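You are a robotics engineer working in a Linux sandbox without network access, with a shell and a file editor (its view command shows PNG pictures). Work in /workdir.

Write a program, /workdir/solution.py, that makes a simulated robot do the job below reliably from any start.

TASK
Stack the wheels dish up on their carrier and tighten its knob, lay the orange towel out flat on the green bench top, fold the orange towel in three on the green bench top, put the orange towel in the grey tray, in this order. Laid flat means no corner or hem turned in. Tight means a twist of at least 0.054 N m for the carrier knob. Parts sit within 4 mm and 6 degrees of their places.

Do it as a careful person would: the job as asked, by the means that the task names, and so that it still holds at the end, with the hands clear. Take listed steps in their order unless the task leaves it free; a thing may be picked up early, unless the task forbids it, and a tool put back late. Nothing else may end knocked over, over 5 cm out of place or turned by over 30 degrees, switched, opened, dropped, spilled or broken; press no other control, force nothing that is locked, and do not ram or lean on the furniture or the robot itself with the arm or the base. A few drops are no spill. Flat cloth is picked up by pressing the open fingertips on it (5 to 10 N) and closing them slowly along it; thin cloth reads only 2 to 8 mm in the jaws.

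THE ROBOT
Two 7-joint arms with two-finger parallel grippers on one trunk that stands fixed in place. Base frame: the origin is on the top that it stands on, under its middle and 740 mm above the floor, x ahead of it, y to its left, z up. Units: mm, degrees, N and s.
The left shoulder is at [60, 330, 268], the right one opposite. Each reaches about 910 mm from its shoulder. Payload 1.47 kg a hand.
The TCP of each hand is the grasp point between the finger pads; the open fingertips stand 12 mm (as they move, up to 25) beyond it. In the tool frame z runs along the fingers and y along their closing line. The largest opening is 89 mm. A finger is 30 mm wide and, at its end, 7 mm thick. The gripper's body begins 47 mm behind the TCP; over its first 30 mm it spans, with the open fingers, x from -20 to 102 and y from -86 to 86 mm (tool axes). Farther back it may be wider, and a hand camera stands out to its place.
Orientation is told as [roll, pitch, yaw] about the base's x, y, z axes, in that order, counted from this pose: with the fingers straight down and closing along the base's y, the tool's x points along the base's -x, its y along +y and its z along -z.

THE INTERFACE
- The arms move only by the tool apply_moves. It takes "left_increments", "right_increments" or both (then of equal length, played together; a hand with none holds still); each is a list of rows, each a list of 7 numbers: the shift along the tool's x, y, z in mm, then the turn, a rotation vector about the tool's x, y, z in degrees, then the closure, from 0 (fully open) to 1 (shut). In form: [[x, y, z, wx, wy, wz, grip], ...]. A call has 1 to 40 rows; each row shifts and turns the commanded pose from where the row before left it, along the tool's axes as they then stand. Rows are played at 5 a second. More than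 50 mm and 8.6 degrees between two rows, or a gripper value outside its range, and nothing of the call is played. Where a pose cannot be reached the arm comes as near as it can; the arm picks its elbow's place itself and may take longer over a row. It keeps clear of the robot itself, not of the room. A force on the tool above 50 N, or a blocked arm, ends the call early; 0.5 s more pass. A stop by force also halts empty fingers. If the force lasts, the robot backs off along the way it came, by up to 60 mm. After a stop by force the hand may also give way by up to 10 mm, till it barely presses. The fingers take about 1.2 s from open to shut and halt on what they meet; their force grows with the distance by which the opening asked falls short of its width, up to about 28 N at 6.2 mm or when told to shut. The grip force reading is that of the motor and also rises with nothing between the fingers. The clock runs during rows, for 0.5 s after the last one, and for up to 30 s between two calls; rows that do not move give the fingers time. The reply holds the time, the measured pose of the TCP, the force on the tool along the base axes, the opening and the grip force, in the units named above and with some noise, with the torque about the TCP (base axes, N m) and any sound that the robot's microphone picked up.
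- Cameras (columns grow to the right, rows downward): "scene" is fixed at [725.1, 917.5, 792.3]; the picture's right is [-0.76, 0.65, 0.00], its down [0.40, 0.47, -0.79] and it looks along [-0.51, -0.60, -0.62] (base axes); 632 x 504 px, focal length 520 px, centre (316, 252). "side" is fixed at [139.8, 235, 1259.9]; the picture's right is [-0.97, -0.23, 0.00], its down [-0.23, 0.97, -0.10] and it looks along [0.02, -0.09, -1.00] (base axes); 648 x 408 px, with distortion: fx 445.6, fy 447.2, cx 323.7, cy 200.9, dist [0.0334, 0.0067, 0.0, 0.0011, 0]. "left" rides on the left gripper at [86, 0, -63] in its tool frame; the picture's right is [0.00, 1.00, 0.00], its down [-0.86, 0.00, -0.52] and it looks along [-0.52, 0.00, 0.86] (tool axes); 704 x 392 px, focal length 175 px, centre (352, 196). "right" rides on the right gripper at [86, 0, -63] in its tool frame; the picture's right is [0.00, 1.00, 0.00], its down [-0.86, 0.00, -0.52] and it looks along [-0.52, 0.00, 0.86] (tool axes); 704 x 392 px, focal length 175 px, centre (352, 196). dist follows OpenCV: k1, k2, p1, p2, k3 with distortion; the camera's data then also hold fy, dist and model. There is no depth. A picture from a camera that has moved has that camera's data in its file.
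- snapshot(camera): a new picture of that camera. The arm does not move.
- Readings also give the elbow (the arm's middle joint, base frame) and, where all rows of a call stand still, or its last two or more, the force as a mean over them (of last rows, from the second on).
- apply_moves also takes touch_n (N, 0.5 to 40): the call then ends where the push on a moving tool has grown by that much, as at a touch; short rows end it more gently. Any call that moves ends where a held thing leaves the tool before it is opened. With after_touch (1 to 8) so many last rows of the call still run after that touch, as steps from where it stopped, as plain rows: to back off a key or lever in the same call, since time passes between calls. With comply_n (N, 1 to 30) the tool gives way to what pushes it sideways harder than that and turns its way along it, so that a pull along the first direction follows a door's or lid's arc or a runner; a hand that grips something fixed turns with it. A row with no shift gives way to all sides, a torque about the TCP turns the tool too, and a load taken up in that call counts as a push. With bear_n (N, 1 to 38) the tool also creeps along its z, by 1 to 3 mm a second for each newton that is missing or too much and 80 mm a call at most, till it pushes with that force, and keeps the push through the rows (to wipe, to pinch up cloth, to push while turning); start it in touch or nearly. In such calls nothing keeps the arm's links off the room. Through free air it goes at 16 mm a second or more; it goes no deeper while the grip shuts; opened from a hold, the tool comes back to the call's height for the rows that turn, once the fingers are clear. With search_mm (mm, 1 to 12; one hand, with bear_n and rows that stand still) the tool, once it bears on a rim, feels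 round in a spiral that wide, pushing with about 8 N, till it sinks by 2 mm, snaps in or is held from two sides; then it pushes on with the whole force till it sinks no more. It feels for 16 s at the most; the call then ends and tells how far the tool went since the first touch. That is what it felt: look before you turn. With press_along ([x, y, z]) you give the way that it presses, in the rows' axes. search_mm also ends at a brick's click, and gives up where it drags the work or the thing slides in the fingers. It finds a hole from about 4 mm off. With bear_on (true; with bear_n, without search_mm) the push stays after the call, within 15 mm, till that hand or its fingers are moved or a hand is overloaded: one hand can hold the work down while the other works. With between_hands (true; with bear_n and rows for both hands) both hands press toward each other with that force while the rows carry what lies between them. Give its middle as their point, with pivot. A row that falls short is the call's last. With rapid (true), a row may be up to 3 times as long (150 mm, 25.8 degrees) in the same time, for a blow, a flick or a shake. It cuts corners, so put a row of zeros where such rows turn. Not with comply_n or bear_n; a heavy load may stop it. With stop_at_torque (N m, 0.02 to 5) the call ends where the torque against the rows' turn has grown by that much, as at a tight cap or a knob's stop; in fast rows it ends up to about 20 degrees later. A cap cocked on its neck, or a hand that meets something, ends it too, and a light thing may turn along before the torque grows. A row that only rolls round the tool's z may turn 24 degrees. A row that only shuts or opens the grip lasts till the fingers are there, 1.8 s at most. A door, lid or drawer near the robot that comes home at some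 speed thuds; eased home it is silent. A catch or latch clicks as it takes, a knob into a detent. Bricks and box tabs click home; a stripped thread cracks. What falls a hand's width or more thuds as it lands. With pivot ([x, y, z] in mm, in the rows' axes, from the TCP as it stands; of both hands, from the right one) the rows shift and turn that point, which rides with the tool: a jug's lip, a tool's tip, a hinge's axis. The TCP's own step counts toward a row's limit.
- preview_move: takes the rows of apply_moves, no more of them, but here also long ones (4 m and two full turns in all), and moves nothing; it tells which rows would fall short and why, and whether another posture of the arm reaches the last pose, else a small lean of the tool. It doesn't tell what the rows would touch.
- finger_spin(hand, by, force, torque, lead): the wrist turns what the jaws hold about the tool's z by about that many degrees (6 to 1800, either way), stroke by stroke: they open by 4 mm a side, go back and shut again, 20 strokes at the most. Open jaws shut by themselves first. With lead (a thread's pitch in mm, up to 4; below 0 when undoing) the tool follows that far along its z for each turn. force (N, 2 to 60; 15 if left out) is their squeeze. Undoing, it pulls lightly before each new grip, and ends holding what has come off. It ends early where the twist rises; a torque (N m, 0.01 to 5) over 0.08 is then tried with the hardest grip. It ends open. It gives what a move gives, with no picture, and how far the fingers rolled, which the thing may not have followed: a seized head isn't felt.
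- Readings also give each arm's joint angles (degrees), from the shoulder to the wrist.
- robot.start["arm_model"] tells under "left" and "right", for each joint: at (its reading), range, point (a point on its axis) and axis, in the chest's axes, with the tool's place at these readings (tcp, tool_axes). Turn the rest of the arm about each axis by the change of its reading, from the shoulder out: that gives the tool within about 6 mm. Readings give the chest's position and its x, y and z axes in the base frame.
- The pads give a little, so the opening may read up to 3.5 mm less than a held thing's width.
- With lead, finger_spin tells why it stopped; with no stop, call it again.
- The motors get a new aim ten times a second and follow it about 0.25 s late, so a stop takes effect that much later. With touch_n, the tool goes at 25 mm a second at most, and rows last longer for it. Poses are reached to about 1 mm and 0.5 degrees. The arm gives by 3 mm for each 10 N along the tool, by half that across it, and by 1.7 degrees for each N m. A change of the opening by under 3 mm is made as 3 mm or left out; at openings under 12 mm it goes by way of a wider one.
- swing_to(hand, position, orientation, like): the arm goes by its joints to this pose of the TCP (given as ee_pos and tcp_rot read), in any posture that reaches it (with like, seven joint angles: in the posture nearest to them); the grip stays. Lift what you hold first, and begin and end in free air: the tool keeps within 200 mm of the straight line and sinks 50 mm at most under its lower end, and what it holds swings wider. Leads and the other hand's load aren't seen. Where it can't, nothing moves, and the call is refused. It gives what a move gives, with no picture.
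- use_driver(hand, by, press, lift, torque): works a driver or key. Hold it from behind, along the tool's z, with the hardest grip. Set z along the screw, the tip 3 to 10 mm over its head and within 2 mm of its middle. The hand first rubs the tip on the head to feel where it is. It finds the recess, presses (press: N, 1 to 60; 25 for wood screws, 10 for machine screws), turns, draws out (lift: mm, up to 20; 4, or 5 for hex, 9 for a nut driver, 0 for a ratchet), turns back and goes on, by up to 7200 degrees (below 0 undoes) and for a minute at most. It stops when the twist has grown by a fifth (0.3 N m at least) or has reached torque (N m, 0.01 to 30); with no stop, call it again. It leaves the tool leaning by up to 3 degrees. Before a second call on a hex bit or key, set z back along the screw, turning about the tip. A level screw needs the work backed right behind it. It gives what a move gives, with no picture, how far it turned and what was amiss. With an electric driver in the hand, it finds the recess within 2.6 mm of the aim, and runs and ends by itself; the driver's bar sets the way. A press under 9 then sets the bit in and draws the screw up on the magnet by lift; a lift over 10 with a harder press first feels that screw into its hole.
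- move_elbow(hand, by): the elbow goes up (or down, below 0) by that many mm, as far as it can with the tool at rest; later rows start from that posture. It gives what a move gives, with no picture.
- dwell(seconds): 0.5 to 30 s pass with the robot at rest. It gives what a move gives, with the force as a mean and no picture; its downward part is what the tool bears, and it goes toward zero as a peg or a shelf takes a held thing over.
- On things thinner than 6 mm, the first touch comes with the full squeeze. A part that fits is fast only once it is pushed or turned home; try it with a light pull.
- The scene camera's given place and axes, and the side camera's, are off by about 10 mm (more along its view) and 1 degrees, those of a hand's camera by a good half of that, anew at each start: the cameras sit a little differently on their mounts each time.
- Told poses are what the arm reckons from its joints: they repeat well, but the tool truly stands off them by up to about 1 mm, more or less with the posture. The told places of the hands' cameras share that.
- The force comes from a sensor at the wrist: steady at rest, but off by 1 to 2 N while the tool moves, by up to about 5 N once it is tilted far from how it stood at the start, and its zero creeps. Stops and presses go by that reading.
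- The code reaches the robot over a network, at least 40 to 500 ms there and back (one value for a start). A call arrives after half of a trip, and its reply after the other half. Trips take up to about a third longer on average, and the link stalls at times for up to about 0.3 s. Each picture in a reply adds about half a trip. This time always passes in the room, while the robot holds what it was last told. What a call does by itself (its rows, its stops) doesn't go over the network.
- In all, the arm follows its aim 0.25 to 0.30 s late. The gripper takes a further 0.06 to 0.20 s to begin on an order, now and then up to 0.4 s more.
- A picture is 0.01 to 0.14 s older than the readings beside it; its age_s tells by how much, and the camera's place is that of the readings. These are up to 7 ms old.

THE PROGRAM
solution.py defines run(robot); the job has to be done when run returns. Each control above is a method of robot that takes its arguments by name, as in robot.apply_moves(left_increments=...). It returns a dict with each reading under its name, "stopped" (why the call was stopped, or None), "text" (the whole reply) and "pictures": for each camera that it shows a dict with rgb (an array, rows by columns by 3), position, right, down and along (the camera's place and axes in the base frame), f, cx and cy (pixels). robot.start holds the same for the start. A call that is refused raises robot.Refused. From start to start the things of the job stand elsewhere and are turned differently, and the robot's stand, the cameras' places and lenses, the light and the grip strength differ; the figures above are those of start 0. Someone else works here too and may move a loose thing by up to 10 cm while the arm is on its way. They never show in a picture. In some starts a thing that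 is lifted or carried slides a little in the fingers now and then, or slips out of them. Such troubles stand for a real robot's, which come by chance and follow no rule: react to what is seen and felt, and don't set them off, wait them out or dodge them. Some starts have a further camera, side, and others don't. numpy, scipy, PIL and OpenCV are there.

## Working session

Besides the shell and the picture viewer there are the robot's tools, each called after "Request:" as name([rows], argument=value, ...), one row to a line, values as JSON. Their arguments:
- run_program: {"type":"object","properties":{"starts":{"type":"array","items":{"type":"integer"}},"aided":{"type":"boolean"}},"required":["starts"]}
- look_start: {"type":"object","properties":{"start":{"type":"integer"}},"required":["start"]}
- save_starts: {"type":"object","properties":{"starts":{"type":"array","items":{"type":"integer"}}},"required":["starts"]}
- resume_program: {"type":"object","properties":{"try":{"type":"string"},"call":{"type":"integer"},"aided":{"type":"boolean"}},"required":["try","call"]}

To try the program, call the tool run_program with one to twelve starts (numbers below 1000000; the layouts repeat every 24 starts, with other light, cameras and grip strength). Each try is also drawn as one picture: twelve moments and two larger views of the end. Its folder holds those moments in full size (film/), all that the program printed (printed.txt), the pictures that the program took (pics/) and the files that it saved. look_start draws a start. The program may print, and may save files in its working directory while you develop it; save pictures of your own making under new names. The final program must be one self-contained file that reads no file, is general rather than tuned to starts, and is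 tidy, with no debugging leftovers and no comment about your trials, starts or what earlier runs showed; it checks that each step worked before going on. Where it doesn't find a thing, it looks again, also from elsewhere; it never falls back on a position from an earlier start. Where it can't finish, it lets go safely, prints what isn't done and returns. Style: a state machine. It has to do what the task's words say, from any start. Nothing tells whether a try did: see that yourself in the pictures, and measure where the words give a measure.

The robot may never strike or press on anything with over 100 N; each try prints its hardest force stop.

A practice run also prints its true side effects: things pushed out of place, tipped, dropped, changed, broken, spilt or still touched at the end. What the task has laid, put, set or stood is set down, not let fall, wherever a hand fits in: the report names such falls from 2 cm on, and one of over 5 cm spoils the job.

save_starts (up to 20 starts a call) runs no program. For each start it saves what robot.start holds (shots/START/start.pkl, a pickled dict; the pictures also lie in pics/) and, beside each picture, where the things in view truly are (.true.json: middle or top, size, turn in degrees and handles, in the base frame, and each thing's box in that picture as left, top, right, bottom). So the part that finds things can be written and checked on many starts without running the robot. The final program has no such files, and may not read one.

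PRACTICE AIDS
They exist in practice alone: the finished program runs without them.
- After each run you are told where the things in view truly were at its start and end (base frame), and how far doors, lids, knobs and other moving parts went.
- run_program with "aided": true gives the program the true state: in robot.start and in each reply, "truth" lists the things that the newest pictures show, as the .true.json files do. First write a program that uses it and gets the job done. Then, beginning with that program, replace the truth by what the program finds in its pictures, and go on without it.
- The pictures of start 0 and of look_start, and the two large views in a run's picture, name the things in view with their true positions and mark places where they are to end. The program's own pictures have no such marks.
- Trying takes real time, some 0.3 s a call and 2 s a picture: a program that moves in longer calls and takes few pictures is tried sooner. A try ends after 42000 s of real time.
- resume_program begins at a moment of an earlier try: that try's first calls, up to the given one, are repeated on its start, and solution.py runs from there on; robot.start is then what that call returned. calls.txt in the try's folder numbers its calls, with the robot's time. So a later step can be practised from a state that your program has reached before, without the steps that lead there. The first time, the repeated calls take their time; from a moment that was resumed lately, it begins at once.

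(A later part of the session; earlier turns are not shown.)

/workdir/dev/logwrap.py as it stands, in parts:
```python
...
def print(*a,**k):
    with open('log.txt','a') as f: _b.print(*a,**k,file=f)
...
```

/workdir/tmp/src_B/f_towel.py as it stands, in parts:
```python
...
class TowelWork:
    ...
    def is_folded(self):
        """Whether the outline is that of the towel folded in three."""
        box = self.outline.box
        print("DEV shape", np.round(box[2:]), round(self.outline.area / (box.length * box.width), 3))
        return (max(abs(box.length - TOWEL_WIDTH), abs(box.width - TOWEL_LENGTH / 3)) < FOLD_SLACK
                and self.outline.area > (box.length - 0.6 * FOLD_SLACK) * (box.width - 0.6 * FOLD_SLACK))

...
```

```bash
cd /workdir; python3 dev/tale.py 053 32 33 34 35 36 37 38 39 40 41 26 31 2>&1 | cut -c1-900
```

```text
32 {BRING_OVER_ROD: stopped in row 4 (left hand): the held thing left the } @427.4 43 |#203 s177 88 (36) d45 91 (40) |#247 s234 98 (8) d45 99 (0) FOLD#280 33 261x119 SC#291 w7.0 w6.6 STOW#303 271x127 34 {The job is done.}
33 @308.4 38 |#151 s201 90 (11) d45 93 (21) d45 93 (19) |#207 s225 96 (6) d45 97 (0) d45 98 (-2) FOLD#271 33 262x118 SC#285 w6.0 w5.3 {SCOOP_TOWEL: a layer of the towel slipped out} 15 131x126 |#311 s334 44 |#341 s183 62 |#374 s139 83 |#388 s222 98 (8) d45 {SMOOTH_TOWEL: an arm fell short} 98 (8) d45 98 (-3) FOLD#447 33 262x120 SC#461 w6.0 w4.8 33 257x119 SC#474 w12.7 31 258x120 SC#486 w6.0 w5.5 STOW#495 255x128 32 {The job is done.}
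34 {BRING_OVER_ROD: stopped in row 7 (left hand): the held thing left the } @332.6 36 |#183 s203 97 (10) d45 98 (7) |#231 s238 96 (12) d45 99 (-2) FOLD#274 33 261x120 SC#284 w6.7 w6.3 STOW#293 264x127 33 {The job is done.}
35 @256.6 42 |#163 s182 94 (10) d30 97 (5) d10 |#228 s231 96 (18) d45 98 (6) d25 98 (8) |#291 s229 96 (11) d45 98 (-1) FOLD#331 35 272x125 SC#342 w12.1 33 264x126 SC#356 w5.1 33 261x129 SC#367 w5.1 32 256x131 SC#379 w6.6 w5.9 STOW#388 268x136 34 {The job is done.}
36 @366.7 41 |#239 s193 87 (18) d15 89 (19) |#286 s245 96 (12) d45 98 (2) d20 99 (1) FOLD#341 32 259x117 SC#356 w6.6 w6.2 STOW#368 259x123 32 {The job is done.}
37 @274.0 32 |#151 s167 84 |#173 s230 97 (9) d45 98 (5) d45 99 (4) d45 99 (3) d45 99 (1) FOLD#286 33 262x120 SC#298 w8.2 w7.1 31 252x122 SC#313 w9.9 31 254x121 SC#325 w11.2 30 254x121 SC#336 w8.2 w8.2 STOW#345 262x126 32 {The job is done.}
38 @271.6 43 |#149 s213 97 (1) d40 98 (-1) FOLD#202 34 265x123 SC#214 w7.6 w6.4 31 250x129 SC#229 w6.4 w5.2 32 252x124 SC#242 w10.0 32 253x124 SC#255 w10.4 31 254x125 SC#268 w6.4 w6.0 STOW#278 263x128 34 {The job is done.}
39 @245.2 39 |#146 s224 97 (6) d45 98 (-2) FOLD#210 33 261x118 SC#223 w7.5 w7.2 STOW#235 259x124 33 {The job is done.}
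40 @282.0 37 |#152 s212 87 (72) d30 87 (69) |#214 s229 98 (1) d40 99 (-2) FOLD#250 33 271x117 SC#261 w10.9 32 261x121 SC#278 w3.6 32 265x120 SC#290 w10.0 31 257x119 SC#301 w12.4 30 249x120 SC#312 w12.1 30 251x119 SC#325 w11.2 29 235x126 SC#338 w5.3 29 239x122 SC#349 w6.5 w6.5 STOW#361 230x130 30 {The job is done.}
41 {BRING_OVER_ROD: stopped in row 11 (right hand): the held thing left th} {BRING_OVER_ROD: stopped in row 18 (left hand): the held thing left the} {SET_ASIDE: stopped in row 7 (left hand): the held thing left the tool;} {SET_ASIDE: stopped in row 13 (left hand): the held thing left the tool} @700.4 35 |#309 35 |#323 miss 35 |#333 one s0 63 |#347 s154 56 |#367 s241 97 (5) d45 98 (-1) FOLD#414 33 262x119 SC#424 w6.5 w6.1 STOW#434 261x127 33 {The job is done.}
26 {BRING_OVER_ROD: stopped in row 16 (right hand): the held thing left th} @449.5 36 |#230 s204 89 (10) d45 97 (-2) FOLD#288 32 260x118 SC#300 w6.8 w6.5 STOW#313 263x122 33 {The job is done.}
31 @238.8 37 |#141 s205 72 |#173 s130 65 |#198 s314 96 (6) |#230 s218 95 (13) d45 99 (-1) FOLD#277 33 264x126 SC#286 w5.0 34 265x124 SC#299 w13.2 33 263x121 SC#310 w5.3 32 262x121 SC#321 w6.3 w5.9 STOW#331 267x124 34 {The job is done.}
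```

```bash
cd /workdir; cat dev/traypics.py | head -30; python3 dev/traypics.py 053 32 33 34 35 36 37 38 39 40 41 26 31; ls -la tmp/a.png; grep -h "DEV side\|DEV shake" runs/053_start*/log.txt | awk '{$1="";print}' | paste - - | cut -c1-100
```

```text
"""traypics.py RUN...: the CHECK_TRAY pictures, in plan, way of laying to the right (tmp/a.png)"""
import sys; sys.path.insert(0,'/workdir/dev')
from devlib import *
m=load(); ims=[]
for run in sorted(sum((glob.glob('/workdir/runs/%s*'%r) for r in sys.argv[1:]),[])):
    if not os.path.exists(run+'/states.pkl'): continue
    SH=shots(run)
    for s in states(run):
        if s['state']!='CHECK_TRAY': continue
        sc=s['towel']['clasp'][2]; way=(sc.get('ways_tried') or s['towel']['ways_tried'])[1][-1][1]; tw=m.SCOOPS[(s['towel']['scoops'][1]-1)%5][0]
        f,cam,last,tr,n=[x for x in SH if x[4]>s['n']][0]; mt=dict((a[1],b[1]) for a,b in s['cell']['hand_eye'][2]['mount'][2]); v=m.View(pic(f),np.array(mt[cam]))
        c=np.array(s['cell']['towel'][1]); g=m.level_grid((-185,-115),(185,115),1.0,0)[::-1]; P=np.concatenate([c+m.turned(g[...,:2],way),np.full(g.shape[:2]+(1,),10.)],-1)
        im=np.dstack([v.sample(ch,P,0) for ch in cv2.split(cv2.imread(f))]); im=np.clip(im,0,255).astype(np.uint8).copy()
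        for t in tr or []:
            if t['name']=='orange towel':
                for j,q in enumerate(t['own_corners']): u=m.turned(np.array(q[:2])-c,-way); cv2.putText(im,'%d:%d'%(j,q[2]),(int(u[0]+185)-3,int(115-u[1])+3),0,.35,(255,255,255))
        cv2.putText(im,f"{run[-12:].replace('start','')} #{n} tw{tw:.0f} s{sc['side'][1]:.0f}",(4,12),0,.45,(0,0,0)); ims.append(im)
cv2.imwrite('/workdir/tmp/a.png',grid(ims,4))
-rw-r--r-- 1 agent agent 1147728 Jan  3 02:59 tmp/a.png
 side same 40 plain 58	 shake [70, 25] [2.7, 2.7]
 side same 0 plain 73	 shake [70, 70] [2.3, 3.3]
 side same 180 edge 86	 shake [70, 60] [2.3, 2.0]
 side same 180 edge 90	 shake [70, 70] [2.6, 2.0]
 side same 180 edge 121	 shake [70, 70] [2.3, 2.3]
 side same 0 plain 74	 shake [70, 70] [3.1, 2.7]
 side same 180 edge 122	 shake [70, 70] [2.3, 2.7]
 side same 0 plain 73	 shake [70, 70] [5.3, 2.9]
 side same 180 edge 121	 shake [70, 70] [2.9, 2.9]
 side same 85 plain 92	 shake [70, 60] [2.4, 10.1]
 side same -110 plain 99	 shake [70, 50] [3.1, 2.9]
 side same 110 plain 101	 shake [70, 70] [2.9, 3.1]
 side same -110 plain 100	 shake [70, 70] [1.7, 2.4]
 side same 40 plain 48	 shake [30, 70] [2.3, 2.7]
 side same 205 edge 89	 shake [70, 35] [2.7, 2.7]
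 side same -35 plain 44	 shake [70, 70] [2.3, 2.7]
 side same 155 edge 89	 shake [70, 70] [2.7, 2.7]
 side same -95 plain 101	 shake [35, 40] [2.0, 2.7]
 side same 0 plain 63	 shake [70, 70] [4.3, 2.7]
 side same 180 edge 113	 shake [70, 70] [2.0, 2.3]
 side same -35 plain 64	 shake [60, 70] [2.7, 2.7]
 side same 145 plain 65	 shake [70, 70] [2.0, 2.7]
 side same 35 plain 46	 shake [50, 70] [2.8, 2.8]
 side same 0 plain 72	 shake [70, 70] [2.8, 2.8]
 side same -15 plain 43	 shake [70, 70] [2.4, 3.2]
 side same 180 edge 91	 shake [60, 70] [6.5, 2.4]
 side same 550 plain 64	 side same 190 edge 77
 shake [70, 70] [1.5, 2.3]	 side same -355 plain 60
 shake [70, 70] [2.7, 2.7]	
```

View /workdir/tmp/a.png

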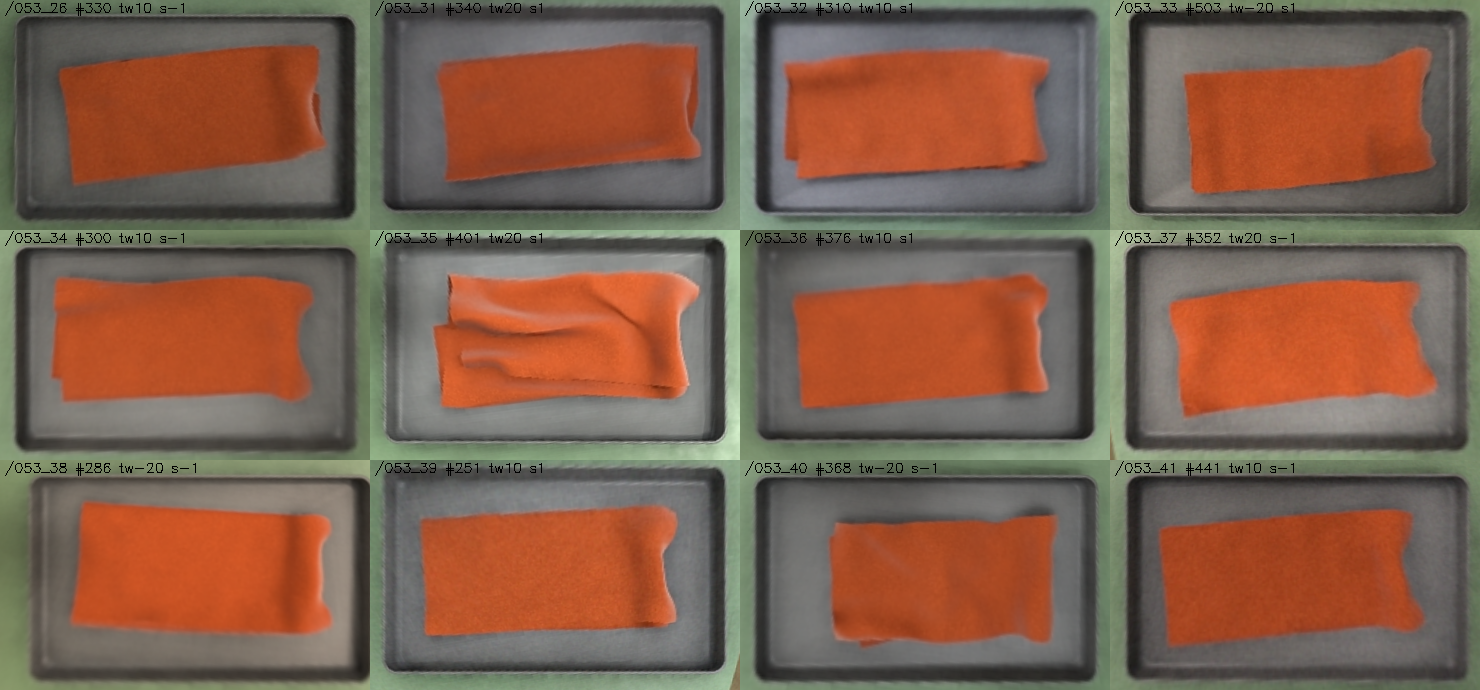

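```bash
cd /workdir; head -30 dev/scoops.py | cut -c1-220; ls runs | sed 's/_start.*//' | sort | uniq -c | awk '{printf "%s:%s ",$2,$1}'; echo; grep -A14 "DEV SCOOP_TOWEL" runs/053_start40/log.txt | grep "stow\|scoop\|pinch\|left\|DEV fold" | cut -c1-120 | head -40
```

```text
"""each scoop: true set-back of the layers at the scooped end, and the widths"""
import sys,re; sys.path.insert(0,'/workdir/dev')
from devlib import *
m=load()
for run in sorted(sum((glob.glob('/workdir/runs/%s*'%r) for r in sys.argv[1:]),[])):
    L=open(run+'/log.txt').read().split('\n'); T={}
    for c in calls(run):
        t=[t for t in c['r'].get('truth') or [] if t['name']=='orange towel']
        if t: T[c['n']]=t[0]
    out=[];k=0
    for i,l in enumerate(L):
        if l.startswith('DEV FOLD_TOWEL'): k=0; out.append('| F')
        if l.startswith('DEV SCOOP_TOWEL'):
            n=int(l.split()[2]); blk=[]
            for x in L[i+1:]:
                if re.match(r'DEV [A-Z_]+ \d+ ',x): nxt=x.split()[1]; break
                blk.append(x)
            st=[x for x in blk if x.startswith('DEV stow')]; w=[x.split()[2] for x in blk if x.startswith('DEV scoop')]
            if not st: continue
            o=[x for x in L[:i] if x.startswith('DEV outline')][-1]; o=[float(x) for x in re.findall(r'-?\d+\.?',o)][:5]
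            end=float(st[0].split()[3]); t=T[max(q for q in T if q<=n)]; C=np.array(t['own_corners']); u=(C[:,:2]-o[:2])@m.compass(end)-o[3]/2
            near=np.argsort(-u)[:2]; near=near[np.argsort(C[near,2])]
            out.append('%s%d:%d[b%.0f t%.0f]%s%s'%(st[0].split()[2][0],end%360,k%5,u[near[0]],u[near[1]],'>'.join(w),'*' if nxt=='STOW_TOWEL' else '')); k+=1
    if out: print(run[-12:].replace('start',''),' '.join(out))
002:1 003:4 004:8 005:12 006:12 007:12 008:12 009:1 010:1 011:1 012:1 013:1 014:1 015:1 016:12 017:12 018:1 019:12 020:12 021:1 022:1 023:12 024:1 025:1 026:1 027:1 028:1 029:1 030:1 031:12 032:1 033:12 034:12 035:1 036:1 037:12 038:12 039:1 040:12 041:1 042:12 043:1 044:1 045:1 046:1 047:1 048:1 049:1 050:1 051:1 052:1 053:12 
DEV stow left -86 0 [ -4. 184.]
DEV pinch [array([ 221., -176.,   22.,   14.,    1.,   -3.])]
DEV scoop 10.9
DEV stow left -86 0 [ -3. 184.]
DEV pinch [array([ 231., -175.,   23.,  -21.,   -1.,   -4.])]
DEV scoop 3.6
DEV stow left 269 0 [ -3. 184.]
DEV pinch [array([ 221., -181.,   21.,  -21.,   -1.,   -3.])]
DEV scoop 10.0
DEV stow left 264 0 [ -4. 184.]
DEV pinch [array([ 200., -163.,   23.,   14.,    1.,   -4.])]
DEV scoop 12.4
DEV stow left 262 0 [ -3. 184.]
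DEV pinch [array([ 214., -158.,   22.,  -28.,   -2.,   -3.])]
DEV scoop 12.1
DEV stow left 262 0 [ -4. 184.]
DEV pinch [array([ 201., -148.,   22.,    2.,    0.,   -3.])]
DEV scoop 11.2
DEV stow left 260 0 [ -3. 184.]
DEV pinch [array([ 212., -152.,   23.,  -35.,   -2.,   -3.])]
DEV scoop 5.3
DEV stow right 261 0 [ -2. 184.]
DEV pinch [array([ 217., -141.,   21.,  -29.,   -2.,   -3.])]
DEV scoop 6.5
DEV scoop 6.5
DEV left 0.0 360
```

```bash
cd /workdir; cat dev/devlib.py | cut -c1-200; cat dev/logwrap.py | cut -c1-200; cat dev/resume.py | cut -c1-200
```

```text
import sys,glob,json,os,pickle,numpy as np,cv2
np.set_printoptions(precision=1,suppress=True,linewidth=200)
def load():
    import types
    m=types.ModuleType('sol'); sys.modules['sol']=m
    for f in sorted(glob.glob('/workdir/src/[a-z]_*.py')): exec(compile(open(f).read(),f,'exec'),m.__dict__)
    return m
def pic(f):
    d=json.load(open(f[:-4]+'.json')); d={k:(np.array(v) if isinstance(v,list) else v) for k,v in d.items()}; d['rgb']=cv2.imread(f)[:,:,::-1].copy(); return d
def calls(run): return [json.loads(l) for l in open(run+'/calls.json')]
def shots(run):
    """(file, camera, last reading, truth, call number) for each snapshot of a run"""
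    fs=[f for f in sorted(glob.glob(run+'/pics/*.png'),key=lambda f:int(os.path.basename(f).split('_')[0])) if '/000_' not in f]; out=[];k=0
    for c in calls(run):
        if 'left_ee_pos' in c['r']: last=c['r']
        if c['name']=='snapshot' and k<len(fs):
            out.append((fs[k],c['kw']['camera'],last,c['r'].get('truth'),c['n'])); k+=1
    return out
def layout(s):
    th={}
    for f in glob.glob(f'/workdir/shots/{s}/pics/*.true.json'):
        for t in json.load(open(f))['things']:
            t.pop('box',None); th[json.dumps(t)]=t
    return list(th.values())
def grid(ims,cols):
    H=max(i.shape[0] for i in ims);W=max(i.shape[1] for i in ims)
    M=np.zeros((-(-len(ims)//cols)*H,cols*W,3),np.uint8)
    for k,i in enumerate(ims): M[k//cols*H:k//cols*H+i.shape[0],k%cols*W:k%cols*W+i.shape[1]]=i
    return M
def states(run):
    L=[]
    with open(run+'/states.pkl','rb') as f:
        while True:
            try: L.append(pickle.load(f))
            except EOFError: return L

import os as _os, json as _json, time as _time, builtins as _b
_t0=_time.time()
def print(*a,**k):
    with open('log.txt','a') as f: _b.print(*a,**k,file=f)
class _Logged:
    def __init__(s,r): s._r=r; s.start=r.start; s.Refused=r.Refused; s.truth=r.start.get('truth'); s.n=0; s._w('start',{},r.start)
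    def _w(s,name,kw,r):
        if r.get('truth'): s.truth=r['truth']
        with open('calls.json','a') as f: f.write(_json.dumps(dict(n=s.n,name=name,kw=kw,wall=round(_time.time()-_t0,1),r={k:v for k,v in r.items() if k!='pictures'}),default=lambda o:o.tolist())+'\n'
    def __getattr__(s,name):
        fn=getattr(s._r,name)
        def call(**kw):
            s.n+=1; r=fn(**kw); s._w(name,kw,r); return r
        return call
_run=run
def run(robot):
    try: _run(_Logged(robot))
    except Exception:
        import traceback; print(traceback.format_exc()); raise
def _job(robot,s):
    """a Job in the towel stage, set up from a resumed moment"""
    robot.start={**robot.dwell(seconds=0.5),'arm_model':_M['model']}
    job=Job(robot); cell=job.cell
    cell.hand_eye.mount={h:np.array(m) for h,m in _M[str(s)].items()}; cell.stacked=4; job.carrier.knob_is_tight=True
    b=cell.bench=Bench.__new__(Bench); lo,hi=_M['bench'][str(s)]
    b.corners=np.array([(lo[0],lo[1]),(hi[0],lo[1]),(hi[0],hi[1]),(lo[0],hi[1])],float); b.inward=turned(unit(np.roll(b.corners,-1,0)-b.corners),90.); b.low,b.high=np.array(lo),np.array(hi)
    cell.carrier=np.array(_M['carrier'][str(s)]); t=_M['tray'][str(s)]; cell.tray=Fit(np.array(t[:2]),t[2],0.,1.)
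    return job
def _T(robot,label='',cam='scene'):
    t=[t for t in robot.snapshot(camera=cam).get('truth') or [] if t['name']=='orange towel']
    if not t: print('X',label,'not in view'); return None
    t=t[0]; print('X',label,'#%d'%robot.n,t['lies_open'],'z',t['top_z'],t.get('size'),np.round(t['own_corners']).astype(int).tolist()); return t
```

```bash
cd /workdir; cat > dev/scoopstat.py <<'EOF'
"""scoopstat.py RUN...: outcome by variant"""
import sys,re,glob,collections
T=collections.defaultdict(list)
for run in sorted(sum((glob.glob('/workdir/runs/%s*'%r) for r in sys.argv[1:]),[])):
    try: L=open(run+'/log.txt').read().split('\n')
    except OSError: continue
    k=0;out=[]
    for i,l in enumerate(L):
        if l.startswith('DEV FOLD_TOWEL'): k=0; out.append('|')
        if l.startswith('DEV SCOOP_TOWEL'):
            blk=[]
            for x in L[i+1:]:
                if re.match(r'DEV [A-Z_]+ \d+ ',x): nxt=x.split()[1]; break
                blk.append(x)
            w=[x.split()[2] for x in blk if x.startswith('DEV scoop')]
            sh=[x for x in L[:i] if x.startswith('DEV shape')][-1]; sh=re.findall(r'\d+',sh)[:2]
            if w: T[k%5].append('>'.join(w)+'*'*(nxt=='STOW_TOWEL')); out.append(sh[0]+'x'+sh[1]+':'+T[k%5][-1])
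            k+=1
    if len(out)>2: print(run[-12:].replace('start',''),' '.join(out))
for k,v in sorted(T.items()): print(k,sum('*' in x for x in v),'/',len(v),' '.join(sorted(v,key=lambda x:float(x.split('>')[0].strip('*')))))
EOF
python3 dev/scoopstat.py 037 038 040 053
```

```text
037_265 | 261x117:9.7 260x120:7.6>7.6* | 260x120:4.4 257x118:6.9>5.3 256x121:6.9>6.0*
037_268 | 262x120:11.5 259x120:5.2 255x119:6.7>6.3*
037_276 | 265x125:13.7 266x128:10.4 263x123:10.4 266x119:6.5>6.5* | 258x118:10.4 255x121:6.8>6.8*
037_278 | 261x118:5.6 257x119:11.6 250x121:10.4 251x121:6.8>6.0* | 261x127:12.3 256x129:6.8>6.8*
037_279 | 260x118:7.3>7.3* | 260x119:5.9>5.9*
037_280 | | 259x119:7.9>7.3*
037_281 | 264x118:7.2>6.8* | 259x117:12.3 258x121:6.5>6.1*
037_282 | | 260x125:10.4 256x124:6.4>6.0*
037_283 | 269x124:5.1 265x125:6.1>5.1 263x119:13.4 260x124:9.0 259x126:11.2
038_288 | 261x119:9.9 253x121:6.1>6.1*
038_289 | 261x121:8.8 252x123:4.4 252x123:6.8>5.2 259x127:10.0 248x129:8.8 248x124:7.6>7.6*
038_290 | 265x118:8.8 262x119:5.6 256x119:10.8 258x119:6.8>6.4*
038_291 | 261x120:10.9 258x120:7.7>7.0*
038_292 | 261x117:10.0 256x116:11.6 254x116:10.4 255x116:9.6 237x126:7.2>6.8*
038_293 | 262x118:10.0 261x119:6.4>4.8 258x119:6.4>6.0*
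038_296 | 276x125:6.5>4.3 265x125:10.5 265x127:4.0 266x127:12.4 261x130:7.1>5.6 258x133:5.6 257x132:5.9>5.9*
038_297 | 260x117:5.2 252x116:11.2 252x116:5.6 248x120:6.8>6.5*
038_298 | 257x118:9.9 256x118:6.3>6.0*
038_299 | 260x119:10.8 256x118:8.9 254x118:6.8>6.5*
040_304 | 274x134:12.0 265x137:6.0>4.7 264x137:4.7 268x135:6.8>4.4 257x139:3.9 256x139:12.0 | 270x128:7.3>6.8*
040_305 | 277x124:10.1 270x125:4.1 276x124:6.5>6.5*
040_306 | | 266x121:7.2>6.4*
040_307 | | 278x128:7.2>6.8*
040_316 | 262x118:10.4 258x119:6.5>5.9
040_328 | 257x117:13.3 259x120:9.2 262x120:7.2>6.4*
040_330 | | | 273x123:10.4 271x125:13.7 257x121:5.9>5.6*
040_331 | 264x117:8.1>5.2 254x119:7.2>6.8* | 263x119:5.6 260x119:6.4>6.0*
/053_31 | 264x126:5.0 265x124:13.2 263x121:5.3 262x121:6.3>5.9*
/053_33 | 262x118:6.0>5.3 | 262x120:6.0>4.8 257x119:12.7 258x120:6.0>5.5*
/053_35 | 272x125:12.1 264x126:5.1 261x129:5.1 256x131:6.6>5.9*
/053_37 | 262x120:8.2>7.1 252x122:9.9 254x121:11.2 254x121:8.2>8.2*
/053_38 | 265x123:7.6>6.4 250x129:6.4>5.2 252x124:10.0 253x124:10.4 254x125:6.4>6.0*
/053_40 | 271x117:10.9 261x121:3.6 265x120:10.0 257x119:12.4 249x120:12.1 251x119:11.2 235x126:5.3 239x122:6.5>6.5*
0 23 / 60 4.4 5.0 5.1 5.2 5.6 5.6 5.6 5.9>5.9* 6.0>5.3 6.0>4.8 6.4>6.0* 6.5>4.3 6.5>6.1* 6.6>6.2* 6.7>6.4* 6.7>6.7* 6.7>6.3* 6.8>6.0* 6.8>6.5* 7.0>6.6* 7.1>6.9* 7.2>6.8* 7.2>6.9* 7.2>6.4* 7.2>6.8* 7.3>7.3* 7.3>6.8* 7.5>7.2* 7.6>7.6* 7.6>7.6* 7.6>6.4 7.9>7.3* 7.9>7.9* 8.0>7.1* 8.1>5.2 8.2>7.1 8.8 8.8 9.7 9.9 9.9 10.0 10.0 10.1 10.4 10.4 10.4 10.4 10.8 10.9 10.9 11.2 11.5 12.0 12.0 12.1 12.3 12.3 13.3 13.7
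1 11 / 35 3.6 4.1 4.4 5.1 5.2 5.3 5.6 5.9>5.9* 6.0>4.7 6.1>5.1 6.1>6.1* 6.3>6.0* 6.4>6.0* 6.4>4.8 6.4>6.0* 6.4>5.2 6.5>6.1* 6.5>5.9 6.8>6.8* 6.8>6.8* 6.9>5.3 7.2>6.8* 7.6>7.6* 7.7>7.0* 8.9 9.2 9.9 10.4 10.5 11.2 11.6 11.6 12.7 13.2 13.7
2 9 / 23 4.0 4.7 5.1 5.3 5.6 5.9>5.6* 6.0>5.5* 6.4>6.0* 6.5>6.5* 6.5>6.5* 6.7>6.3* 6.8>5.2 6.8>6.5* 6.9>6.0* 7.2>6.4* 10.0 10.0 10.4 10.4 10.4 10.8 11.2 13.4
3 7 / 14 6.3>5.9* 6.5>6.5* 6.6>5.9* 6.8>6.0* 6.8>6.4* 6.8>6.5* 6.8>4.4 8.2>8.2* 9.0 9.6 10.0 10.4 12.4 12.4
4 2 / 7 3.9 6.4>6.0* 7.1>5.6 7.2>6.8* 8.8 11.2 12.1
```

```bash
cd /workdir; awk '/DEV CHECK_TOWEL/{exit} {print}' runs/053_start41/log.txt | cut -c1-150 | head -120; cat dev/slips.py | head -20 | cut -c1-200
```

```text
DEV SURVEY 0 0.0 0 None
DEV CHECK_CARRIER 24 43.1 0 [243.61210376 199.27355453]
DEV PICK_PART 27 52.8 0 [242.37691036 198.20318336]
DEV BRING_OVER_ROD 35 68.0 0 [242.37691036 198.20318336]
DEV make way left -148
BRING_OVER_ROD: stopped in row 11 (right hand): the held thing left the tool; the commanded pose is now the measured one
DEV FREE_HANDS 37 75.1 0 [242.37691036 198.20318336]
DEV SURVEY 40 80.0 0 [242.37691036 198.20318336]
DEV unwind left 73
DEV CHECK_CARRIER 54 141.5 0 [243.51680839 198.91768168]
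DEV PICK_PART 57 150.9 0 [242.56154941 198.02828605]
DEV TURN_OVER 59 154.0 0 [242.56154941 198.02828605]
DEV turn left -90 2 [321. 298.]
DEV turn width 55.9
DEV turn width 56.2
DEV CHECK_CARRIER 74 194.9 0 [242.56154941 198.02828605]
DEV PICK_PART 76 197.0 0 [243.42425006 198.2724909 ]
DEV BRING_OVER_ROD 83 208.0 0 [243.42425006 198.2724909 ]
DEV slid 0.43693759020347334 [363.09598968 255.85447687]
DEV THREAD_WHEEL 88 217.8 0 [243.19524244 198.15583393]
DEV seat 2.1
DEV hub 0.94 0.7 0.5 True
DEV CHECK_CARRIER 95 231.4 0 [242.95442236 198.38219576]
DEV PICK_PART 97 233.6 1 [243.25452802 197.96873852]
DEV BRING_OVER_ROD 104 244.1 1 [243.25452802 197.96873852]
DEV slid 0.41025966766706917 [363.21548292 258.80033522]
DEV THREAD_WHEEL 107 251.9 1 [243.13852853 198.10525481]
DEV seat 2.0
DEV hub 0.94 0.7 0.4 True
DEV CHECK_CARRIER 112 262.5 1 [243.26058492 198.16516522]
DEV PICK_PART 114 264.6 2 [243.34005071 198.41298325]
DEV BRING_OVER_ROD 122 277.8 2 [243.34005071 198.41298325]
BRING_OVER_ROD: stopped in row 18 (left hand): the held thing left the tool; the commanded pose is now the measured one
DEV FREE_HANDS 123 282.2 2 [243.34005071 198.41298325]
DEV SURVEY 126 287.3 2 [243.34005071 198.41298325]
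DEV CHECK_CARRIER 133 316.0 2 [243.76256396 198.95561352]
DEV PICK_PART 135 320.1 2 [243.69822491 198.78371655]
DEV SET_ASIDE 142 330.8 2 [243.69822491 198.78371655]
SET_ASIDE: stopped in row 7 (left hand): the held thing left the tool; the commanded pose is now the measured one
DEV FREE_HANDS 143 333.9 2 [243.69822491 198.78371655]
DEV SURVEY 146 340.0 2 [243.69822491 198.78371655]
DEV CHECK_CARRIER 154 370.0 2 [242.91278404 199.25153829]
DEV RETRIEVE_WHEEL 156 374.0 2 [243.44447688 198.91130253]
DEV stray 4 0.56 [392.4 159.1  28.3] [0.97 0.24 0.01]
DEV retrieve -12 ('left', 32.0) [378. 153.  38.   5. -55. -24.]
DEV SET_ASIDE 172 402.9 2 [243.44447688 198.91130253]
SET_ASIDE: stopped in row 13 (left hand): the held thing left the tool; the commanded pose is now the measured one
DEV FREE_HANDS 173 406.3 2 [243.44447688 198.91130253]
DEV SURVEY 176 411.8 2 [243.44447688 198.91130253]
DEV CHECK_CARRIER 185 444.0 2 [243.19177635 199.05939784]
DEV PICK_PART 189 450.2 2 [243.35122994 199.35292359]
DEV TURN_OVER 191 453.7 2 [243.35122994 199.35292359]
DEV turn left -105 2 [458. 225.]
DEV turn width 56.2
DEV turn width 56.2
DEV CHECK_CARRIER 205 489.9 2 [243.35122994 199.35292359]
DEV PICK_PART 209 494.1 2 [242.96273572 198.61043156]
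DEV BRING_OVER_ROD 216 504.8 2 [242.96273572 198.61043156]
DEV slid 0.17945776728656035 [363.01648282 252.29909978]
DEV THREAD_WHEEL 225 518.5 2 [242.87400816 198.48799763]
DEV seat 2.7
DEV hub 0.96 0.7 0.2 True
DEV CHECK_CARRIER 230 527.7 2 [242.86790035 198.50214937]
DEV PICK_PART 232 529.8 3 [242.90501838 198.82423553]
DEV BRING_OVER_ROD 241 545.4 3 [242.90501838 198.82423553]
DEV slid 0.44450912418669863 [362.52275132 257.88      ]
DEV THREAD_WHEEL 245 555.9 3 [243.55584841 199.35367139]
DEV seat 1.0
DEV hub 1.0 0.6 1.1 True
DEV CHECK_CARRIER 249 562.7 3 [243.45207463 199.09395138]
DEV PICK_PART 253 567.1 4 [243.27619619 199.02674556]
DEV unwind right -60
DEV make way left -124
DEV bore [-0.9  0.6] 0.23
DEV BRING_OVER_ROD 263 588.9 4 [243.27619619 199.02674556]
DEV make way left -149
DEV slid 0.798035361702775 [356.08537802 254.61759425]
DEV START_KNOB 267 595.8 4 [242.71972531 198.96056023]
DEV dab 127.9
DEV dab 128.0
DEV dab 124.2
DEV TIGHTEN_KNOB 302 680.9 4 [242.71972531 198.96056023]
DEV CHECK_CARRIER 305 699.0 4 [242.71972531 198.96056023]
import sys; sys.path.insert(0,'/workdir/dev')
from devlib import *
for R in sys.argv[1:]:
  for f in sorted(glob.glob(f'/workdir/runs/{R}_start*/calls.json')):
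    run=os.path.dirname(f); C=calls(run); w={'left':0,'right':0}; out=[]
    for i,c in enumerate(C):
        r=c['r']
        if 'held thing left' in (r.get('stopped') or '') and r['clock']<900:
            h='left' if '(left' in r['stopped'] else 'right'; what='wheel' if w[h]>45 else 'knob' if w[h]>20 else 'towel'
            after=''
            if what!='towel':
                T=[t for d in C[i:i+16] for t in d['r'].get('truth',[]) if 'centre' in t and t['name'].endswith(what) and t.get('tilt',0)>5]
                after=str({(t['tilt'],tuple(int(x) for x in t['centre'])) for t in T} or 'upright')
            out.append(f"#{c['n']} t{r['clock']:.0f} {what} z{r[h+'_ee_pos'][2]:.0f} {after}")
        for h in w:
            if h+'_gripper_width' in r: w[h]=r[h+'_gripper_width']
    if out: print(os.path.basename(run),'; '.join(out)[:300])
```

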